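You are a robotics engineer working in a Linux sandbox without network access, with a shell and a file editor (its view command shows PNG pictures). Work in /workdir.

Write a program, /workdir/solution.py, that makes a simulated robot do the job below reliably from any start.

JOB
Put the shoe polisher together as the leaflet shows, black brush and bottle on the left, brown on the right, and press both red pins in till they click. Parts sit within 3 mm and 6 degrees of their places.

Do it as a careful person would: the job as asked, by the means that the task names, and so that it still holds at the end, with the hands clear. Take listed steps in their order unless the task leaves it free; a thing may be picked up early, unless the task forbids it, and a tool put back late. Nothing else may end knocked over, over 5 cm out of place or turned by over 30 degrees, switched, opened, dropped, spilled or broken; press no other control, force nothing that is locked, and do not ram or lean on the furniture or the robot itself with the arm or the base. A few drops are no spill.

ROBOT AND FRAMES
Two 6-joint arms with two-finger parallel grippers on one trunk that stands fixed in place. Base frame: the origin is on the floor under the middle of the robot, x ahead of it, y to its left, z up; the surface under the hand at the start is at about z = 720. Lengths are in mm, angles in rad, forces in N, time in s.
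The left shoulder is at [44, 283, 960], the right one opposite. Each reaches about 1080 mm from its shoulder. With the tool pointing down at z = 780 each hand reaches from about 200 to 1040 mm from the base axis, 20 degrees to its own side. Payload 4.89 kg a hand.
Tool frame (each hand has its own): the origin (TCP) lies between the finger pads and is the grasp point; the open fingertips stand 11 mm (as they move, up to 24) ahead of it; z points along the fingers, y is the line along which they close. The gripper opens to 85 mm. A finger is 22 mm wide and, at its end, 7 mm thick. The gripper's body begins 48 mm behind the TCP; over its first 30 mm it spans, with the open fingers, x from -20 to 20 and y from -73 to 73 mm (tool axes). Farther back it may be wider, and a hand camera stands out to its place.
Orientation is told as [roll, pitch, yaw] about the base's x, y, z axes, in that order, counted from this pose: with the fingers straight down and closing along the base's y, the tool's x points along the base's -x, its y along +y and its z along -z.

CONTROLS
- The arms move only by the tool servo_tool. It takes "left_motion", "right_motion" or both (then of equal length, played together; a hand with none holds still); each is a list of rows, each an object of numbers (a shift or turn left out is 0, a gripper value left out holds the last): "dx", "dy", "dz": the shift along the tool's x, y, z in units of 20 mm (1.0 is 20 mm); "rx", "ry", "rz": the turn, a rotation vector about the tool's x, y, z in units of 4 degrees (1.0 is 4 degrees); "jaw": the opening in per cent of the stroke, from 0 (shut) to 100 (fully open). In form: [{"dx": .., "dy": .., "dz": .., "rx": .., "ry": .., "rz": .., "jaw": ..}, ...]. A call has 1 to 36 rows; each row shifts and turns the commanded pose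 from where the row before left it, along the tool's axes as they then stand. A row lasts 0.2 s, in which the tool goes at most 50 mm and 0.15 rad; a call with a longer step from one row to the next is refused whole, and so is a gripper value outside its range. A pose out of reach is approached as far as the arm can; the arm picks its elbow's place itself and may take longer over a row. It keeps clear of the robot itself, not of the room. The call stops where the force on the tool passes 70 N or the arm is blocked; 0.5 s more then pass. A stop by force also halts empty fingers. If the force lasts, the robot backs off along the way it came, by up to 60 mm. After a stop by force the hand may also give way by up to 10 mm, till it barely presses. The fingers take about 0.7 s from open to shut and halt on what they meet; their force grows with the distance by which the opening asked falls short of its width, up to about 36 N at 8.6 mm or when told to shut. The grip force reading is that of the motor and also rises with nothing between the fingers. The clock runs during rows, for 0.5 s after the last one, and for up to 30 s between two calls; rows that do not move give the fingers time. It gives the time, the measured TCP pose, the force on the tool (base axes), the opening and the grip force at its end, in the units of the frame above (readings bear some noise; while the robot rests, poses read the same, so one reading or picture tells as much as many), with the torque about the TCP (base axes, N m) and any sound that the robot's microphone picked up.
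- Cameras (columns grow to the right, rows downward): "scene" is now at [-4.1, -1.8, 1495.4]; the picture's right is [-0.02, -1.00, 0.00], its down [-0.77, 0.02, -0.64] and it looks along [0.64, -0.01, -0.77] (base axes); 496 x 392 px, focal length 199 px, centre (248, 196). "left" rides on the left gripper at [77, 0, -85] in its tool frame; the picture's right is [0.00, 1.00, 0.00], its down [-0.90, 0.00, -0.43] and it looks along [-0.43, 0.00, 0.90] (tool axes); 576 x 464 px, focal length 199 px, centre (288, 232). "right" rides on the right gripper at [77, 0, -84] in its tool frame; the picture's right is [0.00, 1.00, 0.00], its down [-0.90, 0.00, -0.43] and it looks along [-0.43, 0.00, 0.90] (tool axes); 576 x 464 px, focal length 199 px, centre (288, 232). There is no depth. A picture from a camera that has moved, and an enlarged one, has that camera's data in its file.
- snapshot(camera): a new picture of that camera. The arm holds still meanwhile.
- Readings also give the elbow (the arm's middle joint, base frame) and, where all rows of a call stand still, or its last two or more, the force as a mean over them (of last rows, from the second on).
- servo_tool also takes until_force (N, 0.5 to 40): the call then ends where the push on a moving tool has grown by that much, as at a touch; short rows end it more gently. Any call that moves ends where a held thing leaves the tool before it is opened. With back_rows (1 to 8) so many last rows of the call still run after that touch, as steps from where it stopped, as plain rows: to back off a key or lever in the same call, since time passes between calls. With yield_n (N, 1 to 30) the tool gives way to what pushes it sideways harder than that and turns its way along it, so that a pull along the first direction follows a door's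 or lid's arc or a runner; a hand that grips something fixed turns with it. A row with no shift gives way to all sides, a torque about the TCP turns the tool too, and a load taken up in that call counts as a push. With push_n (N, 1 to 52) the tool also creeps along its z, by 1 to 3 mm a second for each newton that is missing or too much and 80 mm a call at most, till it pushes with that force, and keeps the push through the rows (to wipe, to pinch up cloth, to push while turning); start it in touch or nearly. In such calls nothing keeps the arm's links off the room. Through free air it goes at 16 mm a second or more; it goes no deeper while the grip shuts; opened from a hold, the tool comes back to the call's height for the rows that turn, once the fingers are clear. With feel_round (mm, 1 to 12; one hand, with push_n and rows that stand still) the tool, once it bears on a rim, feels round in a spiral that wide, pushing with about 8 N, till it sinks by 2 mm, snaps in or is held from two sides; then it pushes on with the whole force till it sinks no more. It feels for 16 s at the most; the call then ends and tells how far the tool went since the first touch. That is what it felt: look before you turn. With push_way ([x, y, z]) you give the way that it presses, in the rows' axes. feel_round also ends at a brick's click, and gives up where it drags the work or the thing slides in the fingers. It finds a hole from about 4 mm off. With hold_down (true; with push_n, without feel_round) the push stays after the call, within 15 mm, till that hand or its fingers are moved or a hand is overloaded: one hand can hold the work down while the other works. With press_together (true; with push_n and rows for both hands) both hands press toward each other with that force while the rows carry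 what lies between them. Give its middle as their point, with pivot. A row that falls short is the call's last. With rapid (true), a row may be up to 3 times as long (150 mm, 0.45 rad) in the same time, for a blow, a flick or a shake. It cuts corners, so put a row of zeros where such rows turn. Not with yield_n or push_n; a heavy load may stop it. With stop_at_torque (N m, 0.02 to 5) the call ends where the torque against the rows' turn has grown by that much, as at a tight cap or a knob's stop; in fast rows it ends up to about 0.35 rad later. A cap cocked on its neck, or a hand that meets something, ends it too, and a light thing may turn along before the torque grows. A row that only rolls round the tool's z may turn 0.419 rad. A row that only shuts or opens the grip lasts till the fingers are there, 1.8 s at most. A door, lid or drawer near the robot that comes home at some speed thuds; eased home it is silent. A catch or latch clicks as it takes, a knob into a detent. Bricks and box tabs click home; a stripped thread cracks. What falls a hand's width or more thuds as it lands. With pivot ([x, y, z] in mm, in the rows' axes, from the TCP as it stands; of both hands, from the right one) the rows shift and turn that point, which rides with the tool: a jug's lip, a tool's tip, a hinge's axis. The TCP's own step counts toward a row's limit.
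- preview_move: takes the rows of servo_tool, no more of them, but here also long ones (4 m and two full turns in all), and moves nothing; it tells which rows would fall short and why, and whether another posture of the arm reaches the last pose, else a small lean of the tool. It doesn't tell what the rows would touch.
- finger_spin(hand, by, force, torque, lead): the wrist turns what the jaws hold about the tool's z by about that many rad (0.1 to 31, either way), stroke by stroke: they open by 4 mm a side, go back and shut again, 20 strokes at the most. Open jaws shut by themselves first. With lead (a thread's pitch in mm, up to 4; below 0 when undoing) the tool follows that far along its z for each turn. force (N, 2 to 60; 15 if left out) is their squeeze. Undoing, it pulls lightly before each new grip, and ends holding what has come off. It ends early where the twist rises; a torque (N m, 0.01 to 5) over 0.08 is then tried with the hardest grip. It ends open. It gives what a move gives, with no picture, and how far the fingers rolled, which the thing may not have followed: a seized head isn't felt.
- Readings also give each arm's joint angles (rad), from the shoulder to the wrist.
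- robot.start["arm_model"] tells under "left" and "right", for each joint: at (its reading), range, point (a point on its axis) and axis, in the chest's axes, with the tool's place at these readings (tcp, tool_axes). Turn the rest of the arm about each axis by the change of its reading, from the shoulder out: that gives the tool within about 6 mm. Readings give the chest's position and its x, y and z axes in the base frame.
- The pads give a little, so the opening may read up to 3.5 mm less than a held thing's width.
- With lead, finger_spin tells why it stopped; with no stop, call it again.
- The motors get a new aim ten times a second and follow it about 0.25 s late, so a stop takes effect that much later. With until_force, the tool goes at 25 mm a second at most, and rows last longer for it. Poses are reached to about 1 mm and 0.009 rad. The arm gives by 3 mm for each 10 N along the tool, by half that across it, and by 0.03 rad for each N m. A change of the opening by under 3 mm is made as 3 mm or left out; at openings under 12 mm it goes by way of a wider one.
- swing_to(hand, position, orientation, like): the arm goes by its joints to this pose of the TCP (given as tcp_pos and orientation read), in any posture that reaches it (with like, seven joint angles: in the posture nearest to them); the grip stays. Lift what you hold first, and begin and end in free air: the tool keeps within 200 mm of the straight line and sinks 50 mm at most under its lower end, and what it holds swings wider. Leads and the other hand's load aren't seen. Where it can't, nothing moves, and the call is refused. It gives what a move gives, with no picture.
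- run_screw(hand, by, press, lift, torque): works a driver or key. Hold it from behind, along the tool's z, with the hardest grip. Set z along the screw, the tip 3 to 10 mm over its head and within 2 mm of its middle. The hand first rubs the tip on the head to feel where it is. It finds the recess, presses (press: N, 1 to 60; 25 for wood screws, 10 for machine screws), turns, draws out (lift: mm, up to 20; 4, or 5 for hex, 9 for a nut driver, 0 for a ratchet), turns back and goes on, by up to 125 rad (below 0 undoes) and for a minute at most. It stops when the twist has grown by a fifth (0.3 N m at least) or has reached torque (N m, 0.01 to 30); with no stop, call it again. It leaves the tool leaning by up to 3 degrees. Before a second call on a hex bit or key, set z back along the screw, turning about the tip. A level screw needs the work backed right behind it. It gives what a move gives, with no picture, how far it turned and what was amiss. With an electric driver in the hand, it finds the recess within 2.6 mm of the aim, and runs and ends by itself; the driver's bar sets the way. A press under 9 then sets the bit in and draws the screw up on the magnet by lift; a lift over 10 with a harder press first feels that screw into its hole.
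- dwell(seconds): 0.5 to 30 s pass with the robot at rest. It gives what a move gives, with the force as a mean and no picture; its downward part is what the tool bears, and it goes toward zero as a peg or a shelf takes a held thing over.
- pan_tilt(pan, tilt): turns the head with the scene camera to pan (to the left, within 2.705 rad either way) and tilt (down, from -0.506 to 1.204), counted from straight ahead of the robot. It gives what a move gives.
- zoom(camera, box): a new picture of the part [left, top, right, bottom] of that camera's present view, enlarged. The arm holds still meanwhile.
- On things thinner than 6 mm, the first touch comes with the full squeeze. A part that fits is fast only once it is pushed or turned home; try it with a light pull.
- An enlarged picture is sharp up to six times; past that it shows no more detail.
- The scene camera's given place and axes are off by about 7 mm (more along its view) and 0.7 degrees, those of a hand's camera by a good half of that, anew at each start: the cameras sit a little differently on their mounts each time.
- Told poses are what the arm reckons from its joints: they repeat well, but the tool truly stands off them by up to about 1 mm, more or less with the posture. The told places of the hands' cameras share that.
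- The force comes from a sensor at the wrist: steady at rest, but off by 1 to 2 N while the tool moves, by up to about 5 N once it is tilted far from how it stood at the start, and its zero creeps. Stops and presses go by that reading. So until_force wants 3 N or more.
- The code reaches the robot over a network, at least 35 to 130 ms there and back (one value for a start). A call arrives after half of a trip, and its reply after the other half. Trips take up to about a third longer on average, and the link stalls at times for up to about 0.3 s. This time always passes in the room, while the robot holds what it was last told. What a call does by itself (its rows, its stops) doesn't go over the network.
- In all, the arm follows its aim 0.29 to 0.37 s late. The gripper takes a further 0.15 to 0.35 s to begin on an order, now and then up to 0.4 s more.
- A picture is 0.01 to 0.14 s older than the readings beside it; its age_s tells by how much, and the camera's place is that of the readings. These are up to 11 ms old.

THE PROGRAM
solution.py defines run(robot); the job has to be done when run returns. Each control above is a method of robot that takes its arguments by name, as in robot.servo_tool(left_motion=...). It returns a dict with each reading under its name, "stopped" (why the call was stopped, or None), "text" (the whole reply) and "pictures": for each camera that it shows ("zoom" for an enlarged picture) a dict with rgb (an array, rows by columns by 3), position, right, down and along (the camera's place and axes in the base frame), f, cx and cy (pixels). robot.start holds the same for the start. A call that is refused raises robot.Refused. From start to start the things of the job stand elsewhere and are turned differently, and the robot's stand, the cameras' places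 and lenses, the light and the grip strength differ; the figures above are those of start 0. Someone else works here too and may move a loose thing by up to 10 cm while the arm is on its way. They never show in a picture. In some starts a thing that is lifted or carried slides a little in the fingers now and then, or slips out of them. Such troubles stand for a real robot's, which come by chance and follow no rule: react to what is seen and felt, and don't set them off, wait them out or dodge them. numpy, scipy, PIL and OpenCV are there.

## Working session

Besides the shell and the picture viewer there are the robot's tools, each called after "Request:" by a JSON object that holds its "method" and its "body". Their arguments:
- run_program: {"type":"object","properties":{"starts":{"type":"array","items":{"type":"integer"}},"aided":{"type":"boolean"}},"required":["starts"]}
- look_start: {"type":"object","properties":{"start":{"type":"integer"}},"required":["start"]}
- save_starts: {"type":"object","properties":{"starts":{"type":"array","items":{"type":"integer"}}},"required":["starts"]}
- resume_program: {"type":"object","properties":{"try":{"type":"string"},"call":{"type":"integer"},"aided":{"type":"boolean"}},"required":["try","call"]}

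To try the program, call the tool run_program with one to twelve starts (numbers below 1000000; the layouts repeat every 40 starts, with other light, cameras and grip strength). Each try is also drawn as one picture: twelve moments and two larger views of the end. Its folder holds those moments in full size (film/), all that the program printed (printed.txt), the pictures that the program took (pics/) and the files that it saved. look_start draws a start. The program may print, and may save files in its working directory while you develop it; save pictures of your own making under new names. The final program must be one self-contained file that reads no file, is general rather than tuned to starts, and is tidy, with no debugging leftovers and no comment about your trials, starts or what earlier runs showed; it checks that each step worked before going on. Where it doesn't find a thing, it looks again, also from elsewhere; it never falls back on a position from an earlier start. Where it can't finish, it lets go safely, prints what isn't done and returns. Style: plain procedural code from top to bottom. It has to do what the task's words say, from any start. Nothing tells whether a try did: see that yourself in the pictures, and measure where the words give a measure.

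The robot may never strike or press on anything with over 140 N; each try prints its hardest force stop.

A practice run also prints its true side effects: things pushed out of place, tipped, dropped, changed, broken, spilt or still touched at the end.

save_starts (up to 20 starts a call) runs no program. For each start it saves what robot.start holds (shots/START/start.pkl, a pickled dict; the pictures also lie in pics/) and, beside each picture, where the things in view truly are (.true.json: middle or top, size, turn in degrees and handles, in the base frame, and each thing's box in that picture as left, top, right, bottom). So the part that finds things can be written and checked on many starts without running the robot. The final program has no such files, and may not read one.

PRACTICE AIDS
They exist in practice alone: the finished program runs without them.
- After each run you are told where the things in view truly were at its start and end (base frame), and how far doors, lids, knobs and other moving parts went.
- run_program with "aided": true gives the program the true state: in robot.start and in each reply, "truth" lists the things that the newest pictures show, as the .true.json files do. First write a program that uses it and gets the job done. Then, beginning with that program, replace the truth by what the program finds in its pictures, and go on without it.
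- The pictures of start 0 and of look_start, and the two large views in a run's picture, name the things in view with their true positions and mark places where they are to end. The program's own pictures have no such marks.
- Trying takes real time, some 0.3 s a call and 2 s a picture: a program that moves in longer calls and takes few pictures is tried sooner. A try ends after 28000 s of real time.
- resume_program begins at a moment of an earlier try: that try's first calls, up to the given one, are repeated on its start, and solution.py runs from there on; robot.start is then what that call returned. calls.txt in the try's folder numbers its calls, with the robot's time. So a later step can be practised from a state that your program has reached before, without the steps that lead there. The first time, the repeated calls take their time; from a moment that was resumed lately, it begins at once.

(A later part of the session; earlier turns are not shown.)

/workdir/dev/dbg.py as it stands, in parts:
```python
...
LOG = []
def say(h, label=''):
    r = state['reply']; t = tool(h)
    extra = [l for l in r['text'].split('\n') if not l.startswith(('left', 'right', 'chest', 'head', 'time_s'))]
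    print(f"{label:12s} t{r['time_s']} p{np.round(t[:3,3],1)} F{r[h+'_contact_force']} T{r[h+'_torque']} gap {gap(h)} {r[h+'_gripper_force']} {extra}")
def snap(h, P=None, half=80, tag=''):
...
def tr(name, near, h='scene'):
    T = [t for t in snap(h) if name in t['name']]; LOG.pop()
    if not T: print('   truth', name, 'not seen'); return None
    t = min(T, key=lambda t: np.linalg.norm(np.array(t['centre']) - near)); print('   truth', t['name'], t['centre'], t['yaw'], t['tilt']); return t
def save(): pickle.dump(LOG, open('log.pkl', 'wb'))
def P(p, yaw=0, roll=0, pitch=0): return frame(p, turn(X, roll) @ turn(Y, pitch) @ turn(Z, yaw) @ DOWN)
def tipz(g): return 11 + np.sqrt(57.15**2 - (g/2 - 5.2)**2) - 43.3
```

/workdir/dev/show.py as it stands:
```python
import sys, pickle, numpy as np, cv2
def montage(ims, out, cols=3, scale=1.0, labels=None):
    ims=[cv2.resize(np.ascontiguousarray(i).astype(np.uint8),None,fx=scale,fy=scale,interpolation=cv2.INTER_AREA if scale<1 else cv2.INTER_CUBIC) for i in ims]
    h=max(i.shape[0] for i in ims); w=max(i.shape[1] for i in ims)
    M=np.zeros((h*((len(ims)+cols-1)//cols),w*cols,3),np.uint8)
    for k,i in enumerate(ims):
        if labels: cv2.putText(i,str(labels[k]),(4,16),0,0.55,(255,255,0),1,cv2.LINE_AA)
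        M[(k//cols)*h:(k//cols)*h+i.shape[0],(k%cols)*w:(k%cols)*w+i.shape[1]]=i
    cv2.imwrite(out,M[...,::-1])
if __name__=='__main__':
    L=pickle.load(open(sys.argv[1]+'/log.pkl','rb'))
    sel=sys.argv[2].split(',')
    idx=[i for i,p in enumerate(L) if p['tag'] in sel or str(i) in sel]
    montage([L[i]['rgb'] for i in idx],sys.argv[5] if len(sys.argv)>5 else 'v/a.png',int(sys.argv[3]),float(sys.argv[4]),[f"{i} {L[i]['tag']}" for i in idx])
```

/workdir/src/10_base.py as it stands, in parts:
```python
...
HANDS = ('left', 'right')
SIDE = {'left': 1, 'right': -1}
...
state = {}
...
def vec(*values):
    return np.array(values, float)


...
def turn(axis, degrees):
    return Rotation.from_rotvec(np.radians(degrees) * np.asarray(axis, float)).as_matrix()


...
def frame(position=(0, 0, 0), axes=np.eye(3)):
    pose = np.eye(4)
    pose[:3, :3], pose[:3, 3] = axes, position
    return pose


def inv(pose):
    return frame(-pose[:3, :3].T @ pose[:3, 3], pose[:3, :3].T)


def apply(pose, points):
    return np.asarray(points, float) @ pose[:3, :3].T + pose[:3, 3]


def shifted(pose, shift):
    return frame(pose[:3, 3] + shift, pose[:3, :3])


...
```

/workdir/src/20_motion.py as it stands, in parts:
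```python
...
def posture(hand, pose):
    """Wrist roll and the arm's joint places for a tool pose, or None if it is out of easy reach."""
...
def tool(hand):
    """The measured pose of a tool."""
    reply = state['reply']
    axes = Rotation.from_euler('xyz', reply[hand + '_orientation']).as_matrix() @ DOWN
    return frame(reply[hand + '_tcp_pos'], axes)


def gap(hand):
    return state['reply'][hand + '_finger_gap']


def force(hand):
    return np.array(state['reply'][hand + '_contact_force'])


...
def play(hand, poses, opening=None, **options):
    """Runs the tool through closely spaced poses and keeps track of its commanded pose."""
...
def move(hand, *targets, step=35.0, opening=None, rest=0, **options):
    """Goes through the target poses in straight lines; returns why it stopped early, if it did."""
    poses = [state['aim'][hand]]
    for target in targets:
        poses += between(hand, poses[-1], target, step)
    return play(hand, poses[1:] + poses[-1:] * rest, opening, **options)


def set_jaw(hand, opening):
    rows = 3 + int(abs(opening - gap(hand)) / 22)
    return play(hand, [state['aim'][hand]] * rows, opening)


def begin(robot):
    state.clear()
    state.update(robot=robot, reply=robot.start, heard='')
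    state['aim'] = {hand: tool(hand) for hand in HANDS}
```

View /workdir/runs/007_start2/film.png

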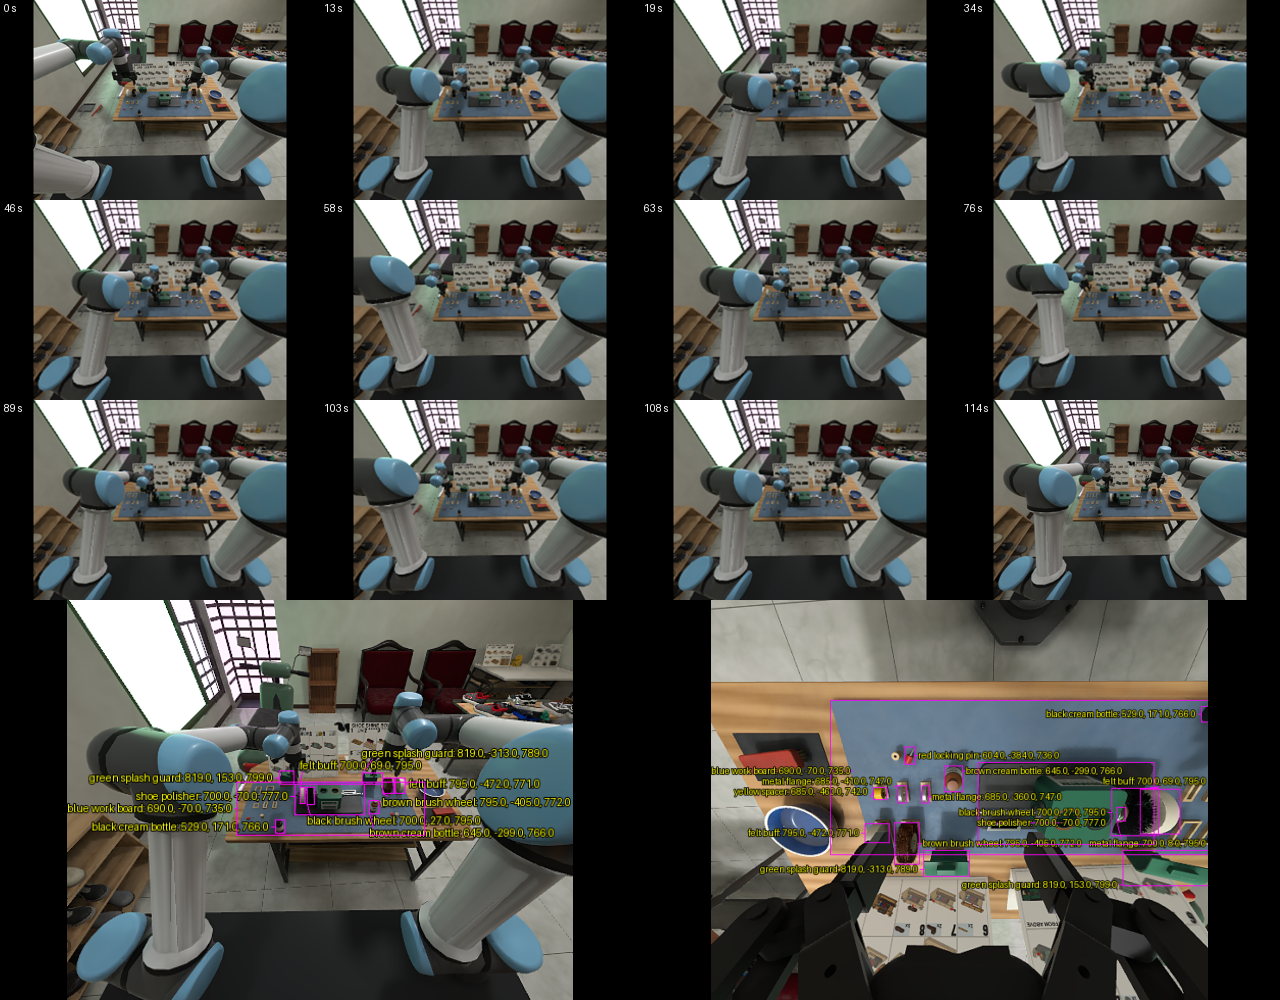

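```bash
cd /workdir; cat src/10_base.py src/20_motion.py dev/dbg.py > solution.py; cat >> solution.py <<'EOF'
import time
def run(robot):
    t0 = time.time()
    begin(robot); h = 'right'
    M = vec(700, -70, 730.0); ax = M + vec(0, 0, 66)
    move('left', P([500, 450, 1050]))
    # pin
    tip = turn(Z, 241) @ X; head = vec(604, -384, 737) - 10 * tip
    t = np.radians(45); d = np.sin(t) * tip - np.cos(t) * Z; x = np.cos(t) * tip + np.sin(t) * Z
    G = frame(head - 5.5 * Z - 2 * tip - tipz(14) * d + 11 * x, np.stack([x, np.cross(d, x), d], 1))
    print(posture(h, G))
    move(h, shifted(G, Z * 150), opening=26); move(h, shifted(G, Z * 10), step=25); move(h, G, step=4, until_force=5); say(h, 'at pin')
    set_jaw(h, 0); say(h, 'grip'); snap(h, head, 60, 'grip')
    part = frame(head + 28 * tip, np.stack([Z, np.cross(tip, Z), tip], 1)); rel = inv(G) @ part
    move(h, shifted(G, Z * 150), step=25, rest=2); snap(h, head + Z * 150, 60, 'held')
    goal = frame(ax + vec(0, -166.5, 6), np.stack([-Y, np.cross(-Z, -Y), -Z], 1)); A = goal @ inv(rel)
    print(posture(h, A))
    move(h, shifted(A, Z * 120), shifted(A, Z * 4), step=25, rest=3); say(h, 'above'); snap(h, goal[:3, 3] + Z * 10, 60, 'above')
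    tr('pin', goal[:3, 3], h)
    for k in range(16):
        s = move(h, shifted(A, Z * (2 - 2 * k)), rest=2); say(h, f'z {2-2*k}')
        if force(h)[2] > 30: break
    snap(h, goal[:3, 3] + Z * 10, 60, 'in'); tr('pin', goal[:3, 3], h)
    move(h, tool(h)); set_jaw(h, 26); say(h, 'open'); move(h, state['aim'][h] @ frame([0, 0, -60])); snap(h, goal[:3, 3] + Z * 10, 60, 'left'); tr('pin', goal[:3, 3], h)
    move(h, shifted(state['aim'][h], Z * 100))
    print('real', time.time() - t0)
    # bottle
    c = vec(645, -299, 730); G = P(c + Z * (40 + tipz(34)), yaw=0)
    move(h, shifted(G, Z * 180), opening=48); move(h, G, step=25); set_jaw(h, 0); say(h, 'bottle'); snap(h, c + Z * 40, 110, 'grip')
    A = shifted(G, M + vec(0, -29, 96) - c)
    move(h, shifted(G, Z * 150), shifted(A, Z * 54), shifted(A, Z * 4 + X * 1.5), step=25, rest=2); snap(h, M + vec(0, -29, 120), 110, 'above')
    move(h, shifted(A, -Z * 22 + X * 1.5), step=3, until_force=6); say(h, 'down'); print('depth', A[2, 3] - tool(h)[2, 3])
    if A[2, 3] - tool(h)[2, 3] < 10:
        play(h, [state['aim'][h]] * 3, push_n=10, feel_round=4); say(h, 'feel'); print('depth', A[2, 3] - tool(h)[2, 3])
    set_jaw(h, 44); say(h, 'open'); move(h, shifted(state['aim'][h], Z * 70)); tr('bottle', M, h)
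    print('real', time.time() - t0)
    # guard
    g = frame([845.4, -313, 730], turn(Y, -1.6)); rel = P([-38, 0, 110 + tipz(36)], yaw=0)
    G = g @ rel
    move(h, shifted(G, Z * 80), opening=50); move(h, G, step=20); set_jaw(h, 0); say(h, 'guard'); snap(h, apply(g, [0, 0, 60]), 130, 'grip')
    move(h, shifted(G, Z * 80), step=15, rest=3); say(h, 'lift')
    A = frame(M + vec(62, -116, 30)) @ rel
    move(h, shifted(A, Z * 50), shifted(A, Z * 4 + X * 1.2), step=20, rest=2); snap(h, M + vec(62, -116, 40), 100, 'above'); tr('guard', M, h)
    move(h, shifted(A, -Z * 22 + X * 1.2), step=3, until_force=5); say(h, 'down'); print('depth', A[2, 3] - tool(h)[2, 3]); tr('guard', M, h)
    if A[2, 3] - tool(h)[2, 3] < 10:
        play(h, [state['aim'][h]] * 3, push_n=10, feel_round=4); say(h, 'feel'); print('depth', A[2, 3] - tool(h)[2, 3]); tr('guard', M, h)
    set_jaw(h, 50); say(h, 'open'); move(h, shifted(state['aim'][h], Z * 70)); tr('guard', M, h)
    print('real', time.time() - t0)
    save()
EOF
```

```text
(no output)
```

Request:
{"method": "run_program", "body": {"starts": [2], "aided": true}}

```text
start 2: the program ran to its end; ended at 81 s after 59 calls; force stops 0; side effects: none; picture: runs/008_start2/film.png
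truly, at the start (base frame, mm): metal flange middle [685.0, 220.0, 747.0], turned 0.0 degrees; black brush wheel middle [795.0, 265.0, 772.0], turned 0.0 degrees; yellow spacer middle [685.0, 320.0, 742.0], turned 180.0 degrees; felt buff middle [795.0, 332.0, 771.0], turned 0.0 degrees; metal flange middle [685.0, 270.0, 747.0], turned 0.0 degrees; green splash guard middle [819.0, 173.0, 789.0], turned -90.0 degrees; black cream bottle middle [529.0, 171.0, 766.0], turned 147.0 degrees; metal flange middle [685.0, -360.0, 747.0], turned 0.0 degrees; brown brush wheel middle [795.0, -405.0, 772.0], turned 0.0 degrees; yellow spacer middle [685.0, -460.0, 742.0], turned 180.0 degrees; felt buff middle [795.0, -472.0, 771.0], turned 0.0 degrees; metal flange middle [685.0, -410.0, 747.0], turned 0.0 degrees; green splash guard middle [819.0, -313.0, 789.0], turned -90.0 degrees; brown cream bottle middle [645.0, -299.0, 766.0], turned -48.0 degrees; red locking pin middle [597.0, 330.0, 736.0], turned -81.0 degrees; red locking pin middle [604.0, -384.0, 736.0], turned 151.0 degrees
truly, at the end (base frame, mm): metal flange middle [685.0, 220.0, 747.0], turned 0.0 degrees; black brush wheel middle [795.0, 265.0, 772.0], turned 0.0 degrees; yellow spacer middle [685.0, 320.0, 742.0], turned 180.0 degrees; felt buff middle [795.0, 332.0, 771.0], turned 0.0 degrees; metal flange middle [685.0, 270.0, 747.0], turned 0.0 degrees; green splash guard middle [819.0, 173.0, 789.0], turned -90.0 degrees; black cream bottle middle [529.0, 171.0, 766.0], turned 147.0 degrees; metal flange middle [685.0, -360.0, 747.0], turned 0.0 degrees; brown brush wheel middle [795.0, -405.0, 772.0], turned 0.0 degrees; yellow spacer middle [685.0, -460.0, 742.0], turned 180.0 degrees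; felt buff middle [795.0, -472.0, 771.0], turned 0.0 degrees; metal flange middle [685.0, -410.0, 747.0], turned 0.0 degrees; green splash guard middle [736.0, -186.0, 803.0], turned -90.0 degrees; brown cream bottle middle [700.0, -100.0, 844.0], turned -48.0 degrees; red locking pin middle [597.0, 330.0, 736.0], turned -81.0 degrees; red locking pin middle [604.0, -384.0, 736.0], turned 151.0 degrees
2, 0.22] gap 0.0 18.2 []
z -18        t31.6 p[ 699.9 -256.7  823.9] F[2.8, 0.1, 1.2] T[-0.03, 0.27, 0.27] gap 0.0 17.9 []
z -20        t32.8 p[ 699.9 -257.2  823.6] F[2.1, -0.9, 4.6] T[0.07, 0.32, 0.29] gap 0.0 18.7 []
z -22        t34.1 p[ 700.1 -257.6  823.2] F[0.8, -2.1, 10.0] T[0.07, 0.36, 0.31] gap 0.0 14.2 []
z -24        t35.4 p[ 700.2 -257.9  823. ] F[-0.5, -2.5, 15.5] T[0.15, 0.39, 0.32] gap 0.0 13.9 []
z -26        t36.6 p[ 700.3 -259.6  821.3] F[-2.0, -6.4, 15.3] T[0.09, 0.33, 0.25] gap 0.0 18.2 []
z -28        t37.9 p[ 700.4 -260.3  821. ] F[-2.4, -7.5, 19.6] T[0.12, 0.37, 0.28] gap 0.0 17.9 []
   truth red locking pin [604.0, -384.0, 736.0] 151.0 90
open         t40.8 p[ 700.2 -260.6  820.8] F[1.8, 0.0, -0.5] T[0.01, 0.16, 0.15] gap 25.9 0.1 []
   truth red locking pin [604.0, -384.0, 736.0] 151.0 90
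real 38.720621824264526
bottle       t51.5 p[ 645.  -298.6  794. ] F[0.7, -0.3, 0.0] T[0.03, 0.09, 0.01] gap 33.2 23.5 []
down         t57.7 p[701.6 -98.6 888.7] F[-0.6, -0.1, 1.4] T[0.01, 0.11, 0.01] gap 33.2 23.5 ["stopped in row 4 (right hand): the force on the tool changed by as much as was asked; the commanded pose now lies on the row's line, as far along as the tool got"]
depth 0.9185344943873588
feel         t61.8 p[699.7 -99.6 871.6] F[-0.3, -0.2, 0.5] T[0.05, 0.0, 0.01] gap 33.2 24.0 ['the right tool went since the first touch: [-1.5, -0.9, -16.6]', 'stopped in row 3 (right hand): it sank and bears again, or is held from two sides; the commanded pose is now the measured one']
depth 18.01853449438738
open         t63.5 p[699.7 -99.6 871.7] F[-0.3, 0.0, 0.1] T[-0.02, -0.04, 0.01] gap 44.4 0.1 []
   truth brown cream bottle [700.0, -100.0, 844.0] -48.0 0
real 58.91510558128357
guard        t70.2 p[ 803.3 -313.1  862.4] F[0.3, 0.4, 0.4] T[-0.1, 0.01, 0.0] gap 36.0 23.9 []
lift         t72.7 p[ 803.5 -313.   941.7] F[0.6, -0.2, -1.3] T[0.01, 0.08, 0.01] gap 36.0 23.8 []
   truth green splash guard [739.0, -185.0, 824.0] -90.0 0
down         t78.5 p[ 724.4 -186.2  877.8] F[1.1, -0.3, 0.0] T[-0.05, 0.15, 0.03] gap 36.0 23.3 ["stopped in row 9 (right hand): the force on the tool changed by as much as was asked; the commanded pose now lies on the row's line, as far along as the tool got"]
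depth 15.598137311763026
   truth green splash guard [738.0, -186.0, 804.0] -90.0 0
open         t80.2 p[ 724.5 -186.3  877.8] F[1.4, -0.1, -0.5] T[0.0, 0.18, 0.02] gap 50.0 0.0 []
   truth green splash guard [736.0, -186.0, 803.0] -90.0 3
real 76.82018113136292
```

```bash
cd /workdir; cut -c1-230 runs/008_start2/printed.txt | grep -v '^  *\[' | head -50; python3 dev/show.py runs/008_start2 grip,held,above,in,left 5 0.58
```

```text
{'roll': np.float64(-0.7855237782177055), 'bearing': np.float64(-0.1092157997623473), 'joints': array([[ 697.51648923, -215.29178752,  927.94957021],
at pin       t8.0 p[ 614.8 -364.4  767.8] F[0.4, -0.3, 2.4] T[0.21, -0.02, 0.02] gap 25.9 0.0 ["stopped in row 2 (right hand): the force on the tool changed by as much as was asked; the commanded pose now lies on the row's line, a
grip         t10.1 p[ 614.9 -365.2  768.3] F[0.8, -0.6, 2.3] T[0.32, -0.01, -0.03] gap 0.0 18.3 []
{'roll': np.float64(-1.880544836152672), 'bearing': np.float64(0.22256067293938056), 'joints': array([[ 700.        , -427.44957021, 1012.89322102],
above        t17.5 p[ 700.8 -256.6  844.5] F[1.6, -0.6, 0.2] T[-0.02, 0.15, 0.15] gap 0.0 18.2 []
   truth red locking pin [604.0, -384.0, 736.0] 151.0 90
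z 2          t18.9 p[ 700.9 -256.5  843.8] F[2.1, -0.4, -0.2] T[0.02, 0.2, 0.18] gap 0.0 19.1 []
z 0          t20.2 p[ 699.9 -256.5  841.6] F[2.5, 0.1, -0.2] T[-0.04, 0.23, 0.22] gap 0.0 18.1 []
z -2         t21.5 p[ 699.9 -256.5  839.6] F[2.8, -0.8, 0.1] T[0.02, 0.27, 0.25] gap 0.0 18.0 []
z -4         t22.7 p[ 699.8 -256.6  837.6] F[2.9, -1.2, 0.1] T[0.06, 0.27, 0.26] gap 0.0 17.3 []
z -6         t24.0 p[ 699.9 -256.5  835.7] F[3.0, -0.9, 0.0] T[0.07, 0.29, 0.28] gap 0.0 17.9 []
z -8         t25.3 p[ 700.  -256.6  833.4] F[2.4, -0.7, 0.7] T[-0.06, 0.23, 0.22] gap 0.0 18.7 []
z -10        t26.5 p[ 700.  -256.5  831.5] F[2.4, -0.3, -0.4] T[0.04, 0.22, 0.21] gap 0.0 17.4 []
z -12        t27.8 p[ 700.1 -256.7  829.3] F[2.2, 0.3, -1.0] T[0.01, 0.21, 0.21] gap 0.0 18.3 []
z -14        t29.1 p[ 700.1 -256.6  827.4] F[2.9, 0.5, -0.5] T[-0.05, 0.28, 0.29] gap 0.0 17.8 []
z -16        t30.3 p[ 700.  -256.7  825.2] F[2.3, -0.7, 0.3] T[-0.02, 0.22, 0.22] gap 0.0 18.2 []
z -18        t31.6 p[ 699.9 -256.7  823.9] F[2.8, 0.1, 1.2] T[-0.03, 0.27, 0.27] gap 0.0 17.9 []
z -20        t32.8 p[ 699.9 -257.2  823.6] F[2.1, -0.9, 4.6] T[0.07, 0.32, 0.29] gap 0.0 18.7 []
z -22        t34.1 p[ 700.1 -257.6  823.2] F[0.8, -2.1, 10.0] T[0.07, 0.36, 0.31] gap 0.0 14.2 []
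z -24        t35.4 p[ 700.2 -257.9  823. ] F[-0.5, -2.5, 15.5] T[0.15, 0.39, 0.32] gap 0.0 13.9 []
z -26        t36.6 p[ 700.3 -259.6  821.3] F[-2.0, -6.4, 15.3] T[0.09, 0.33, 0.25] gap 0.0 18.2 []
z -28        t37.9 p[ 700.4 -260.3  821. ] F[-2.4, -7.5, 19.6] T[0.12, 0.37, 0.28] gap 0.0 17.9 []
   truth red locking pin [604.0, -384.0, 736.0] 151.0 90
open         t40.8 p[ 700.2 -260.6  820.8] F[1.8, 0.0, -0.5] T[0.01, 0.16, 0.15] gap 25.9 0.1 []
   truth red locking pin [604.0, -384.0, 736.0] 151.0 90
real 38.720621824264526
bottle       t51.5 p[ 645.  -298.6  794. ] F[0.7, -0.3, 0.0] T[0.03, 0.09, 0.01] gap 33.2 23.5 []
down         t57.7 p[701.6 -98.6 888.7] F[-0.6, -0.1, 1.4] T[0.01, 0.11, 0.01] gap 33.2 23.5 ["stopped in row 4 (right hand): the force on the tool changed by as much as was asked; the commanded pose now lies on the row's line, as
depth 0.9185344943873588
feel         t61.8 p[699.7 -99.6 871.6] F[-0.3, -0.2, 0.5] T[0.05, 0.0, 0.01] gap 33.2 24.0 ['the right tool went since the first touch: [-1.5, -0.9, -16.6]', 'stopped in row 3 (right hand): it sank and bears again, or is held fro
depth 18.01853449438738
open         t63.5 p[699.7 -99.6 871.7] F[-0.3, 0.0, 0.1] T[-0.02, -0.04, 0.01] gap 44.4 0.1 []
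   truth brown cream bottle [700.0, -100.0, 844.0] -48.0 0
real 58.91510558128357
guard        t70.2 p[ 803.3 -313.1  862.4] F[0.3, 0.4, 0.4] T[-0.1, 0.01, 0.0] gap 36.0 23.9 []
lift         t72.7 p[ 803.5 -313.   941.7] F[0.6, -0.2, -1.3] T[0.01, 0.08, 0.01] gap 36.0 23.8 []
   truth green splash guard [739.0, -185.0, 824.0] -90.0 0
down         t78.5 p[ 724.4 -186.2  877.8] F[1.1, -0.3, 0.0] T[-0.05, 0.15, 0.03] gap 36.0 23.3 ["stopped in row 9 (right hand): the force on the tool changed by as much as was asked; the commanded pose now lies on the row's line,
depth 15.598137311763026
   truth green splash guard [738.0, -186.0, 804.0] -90.0 0
open         t80.2 p[ 724.5 -186.3  877.8] F[1.4, -0.1, -0.5] T[0.0, 0.18, 0.02] gap 50.0 0.0 []
   truth green splash guard [736.0, -186.0, 803.0] -90.0 3
real 76.82018113136292
```

View /workdir/v/a.png

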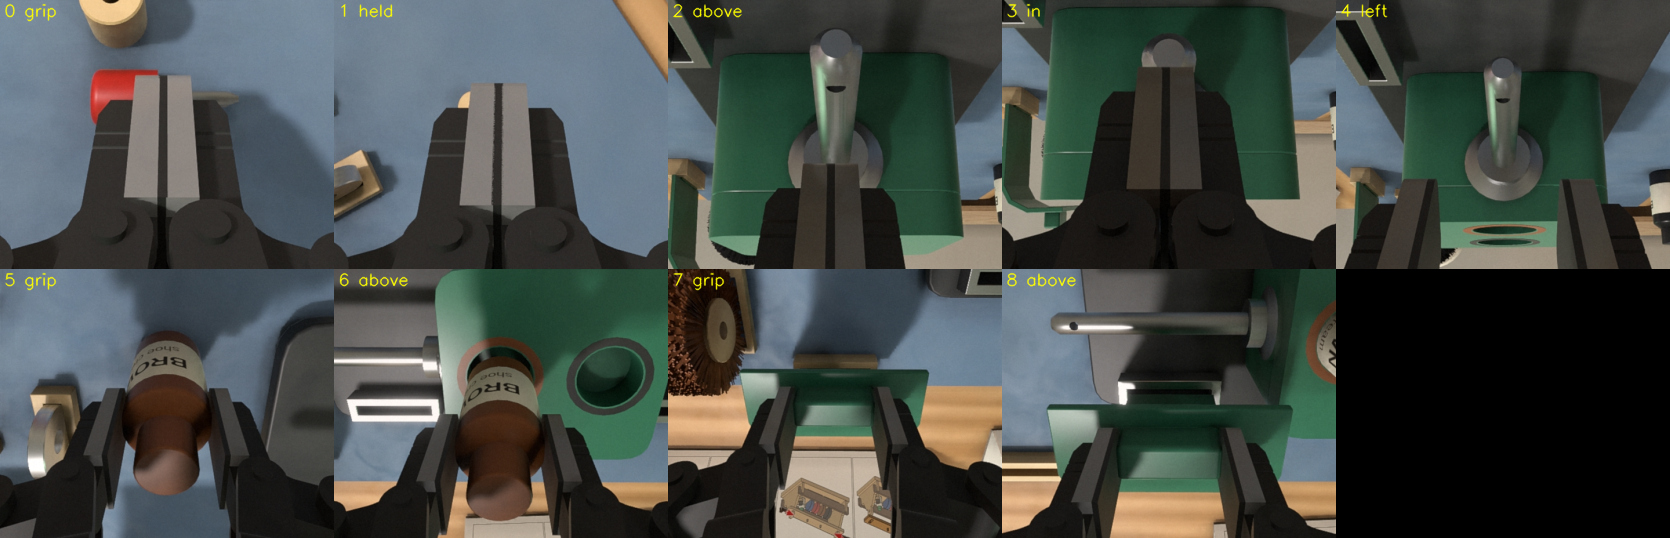

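```bash
cd /workdir
cat src/10_base.py src/20_motion.py dev/dbg.py > solution.py; cat >> solution.py <<'EOF'
CAM = vec(77, 0, -85)
def zbox(h, box, tag):
    r = state['robot'].zoom(camera=h, box=box); state['reply'] = r if 'left_tcp_pos' in r else state['reply']
    pic = dict(list(r['pictures'].values())[0]); pic.update(tag=tag, hand=h, truth=r.get('truth'))
    if h != 'scene': t = tool(h); pic.update(tcp=t[:3, 3], R=t[:3, :3], gap=gap(h))
    LOG.append(pic)
def run(robot):
    begin(robot)
    F = np.array([t['centre'] for t in robot.start['truth'] if 'spacer' in t['name']]); M = vec(F[:, 0].mean() + 15, F[:, 1].mean(), 729)
    for h in HANDS: move(h, P([480, SIDE[h] * 520, 1050]))
    robot.pan_tilt(pan=0, tilt=0.85)
    zbox('scene', [120, 100, 376, 302], 'scene')
    for h in HANDS:
        s = SIDE[h]
        for k, (c, o, wide) in enumerate([((0, 440, 330), dict(yaw=-90, roll=-15), 1), ((-30, 190, 350), dict(), 1), ((-230, 200, 260), dict(pitch=-30), 1), ((70, 110, 270), dict(yaw=160), 0), ((0, 20, 270), dict(yaw=90), 0)]):
            R = P([0, 0, 0], yaw=s * o.get('yaw', 0), roll=s * o.get('roll', 0), pitch=o.get('pitch', 0))[:3, :3]
            A = frame(M + vec(c[0], s * c[1], c[2]) - R @ CAM, R)
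            if not posture(h, A): print('unreachable', h, k); continue
            move(h, A, rest=2)
            if np.linalg.norm(tool(h)[:3, 3] - A[:3, 3]) > 2: say(h, 'short')
            d = np.linalg.norm(vec(*c) - vec(0, 60, 70))
            snap(h, M + vec(0, s * 60, 70), min(200, 199 * 150 / d), 'cal')
            if wide: zbox(h, [70, 0, 506, 351], 'wide')
        move(h, P([480, s * 520, 1050]))
    save()
    print(M, {(t['name'], tuple(t['centre']), t['yaw'], tuple(t['size'])) for p in LOG for t in p['truth'] if not any(w in t['name'] for w in ('flange', 'wheel', 'buff', 'spacer', 'guard', 'pin', 'bottle'))})
EOF
```

```text
(no output)
```

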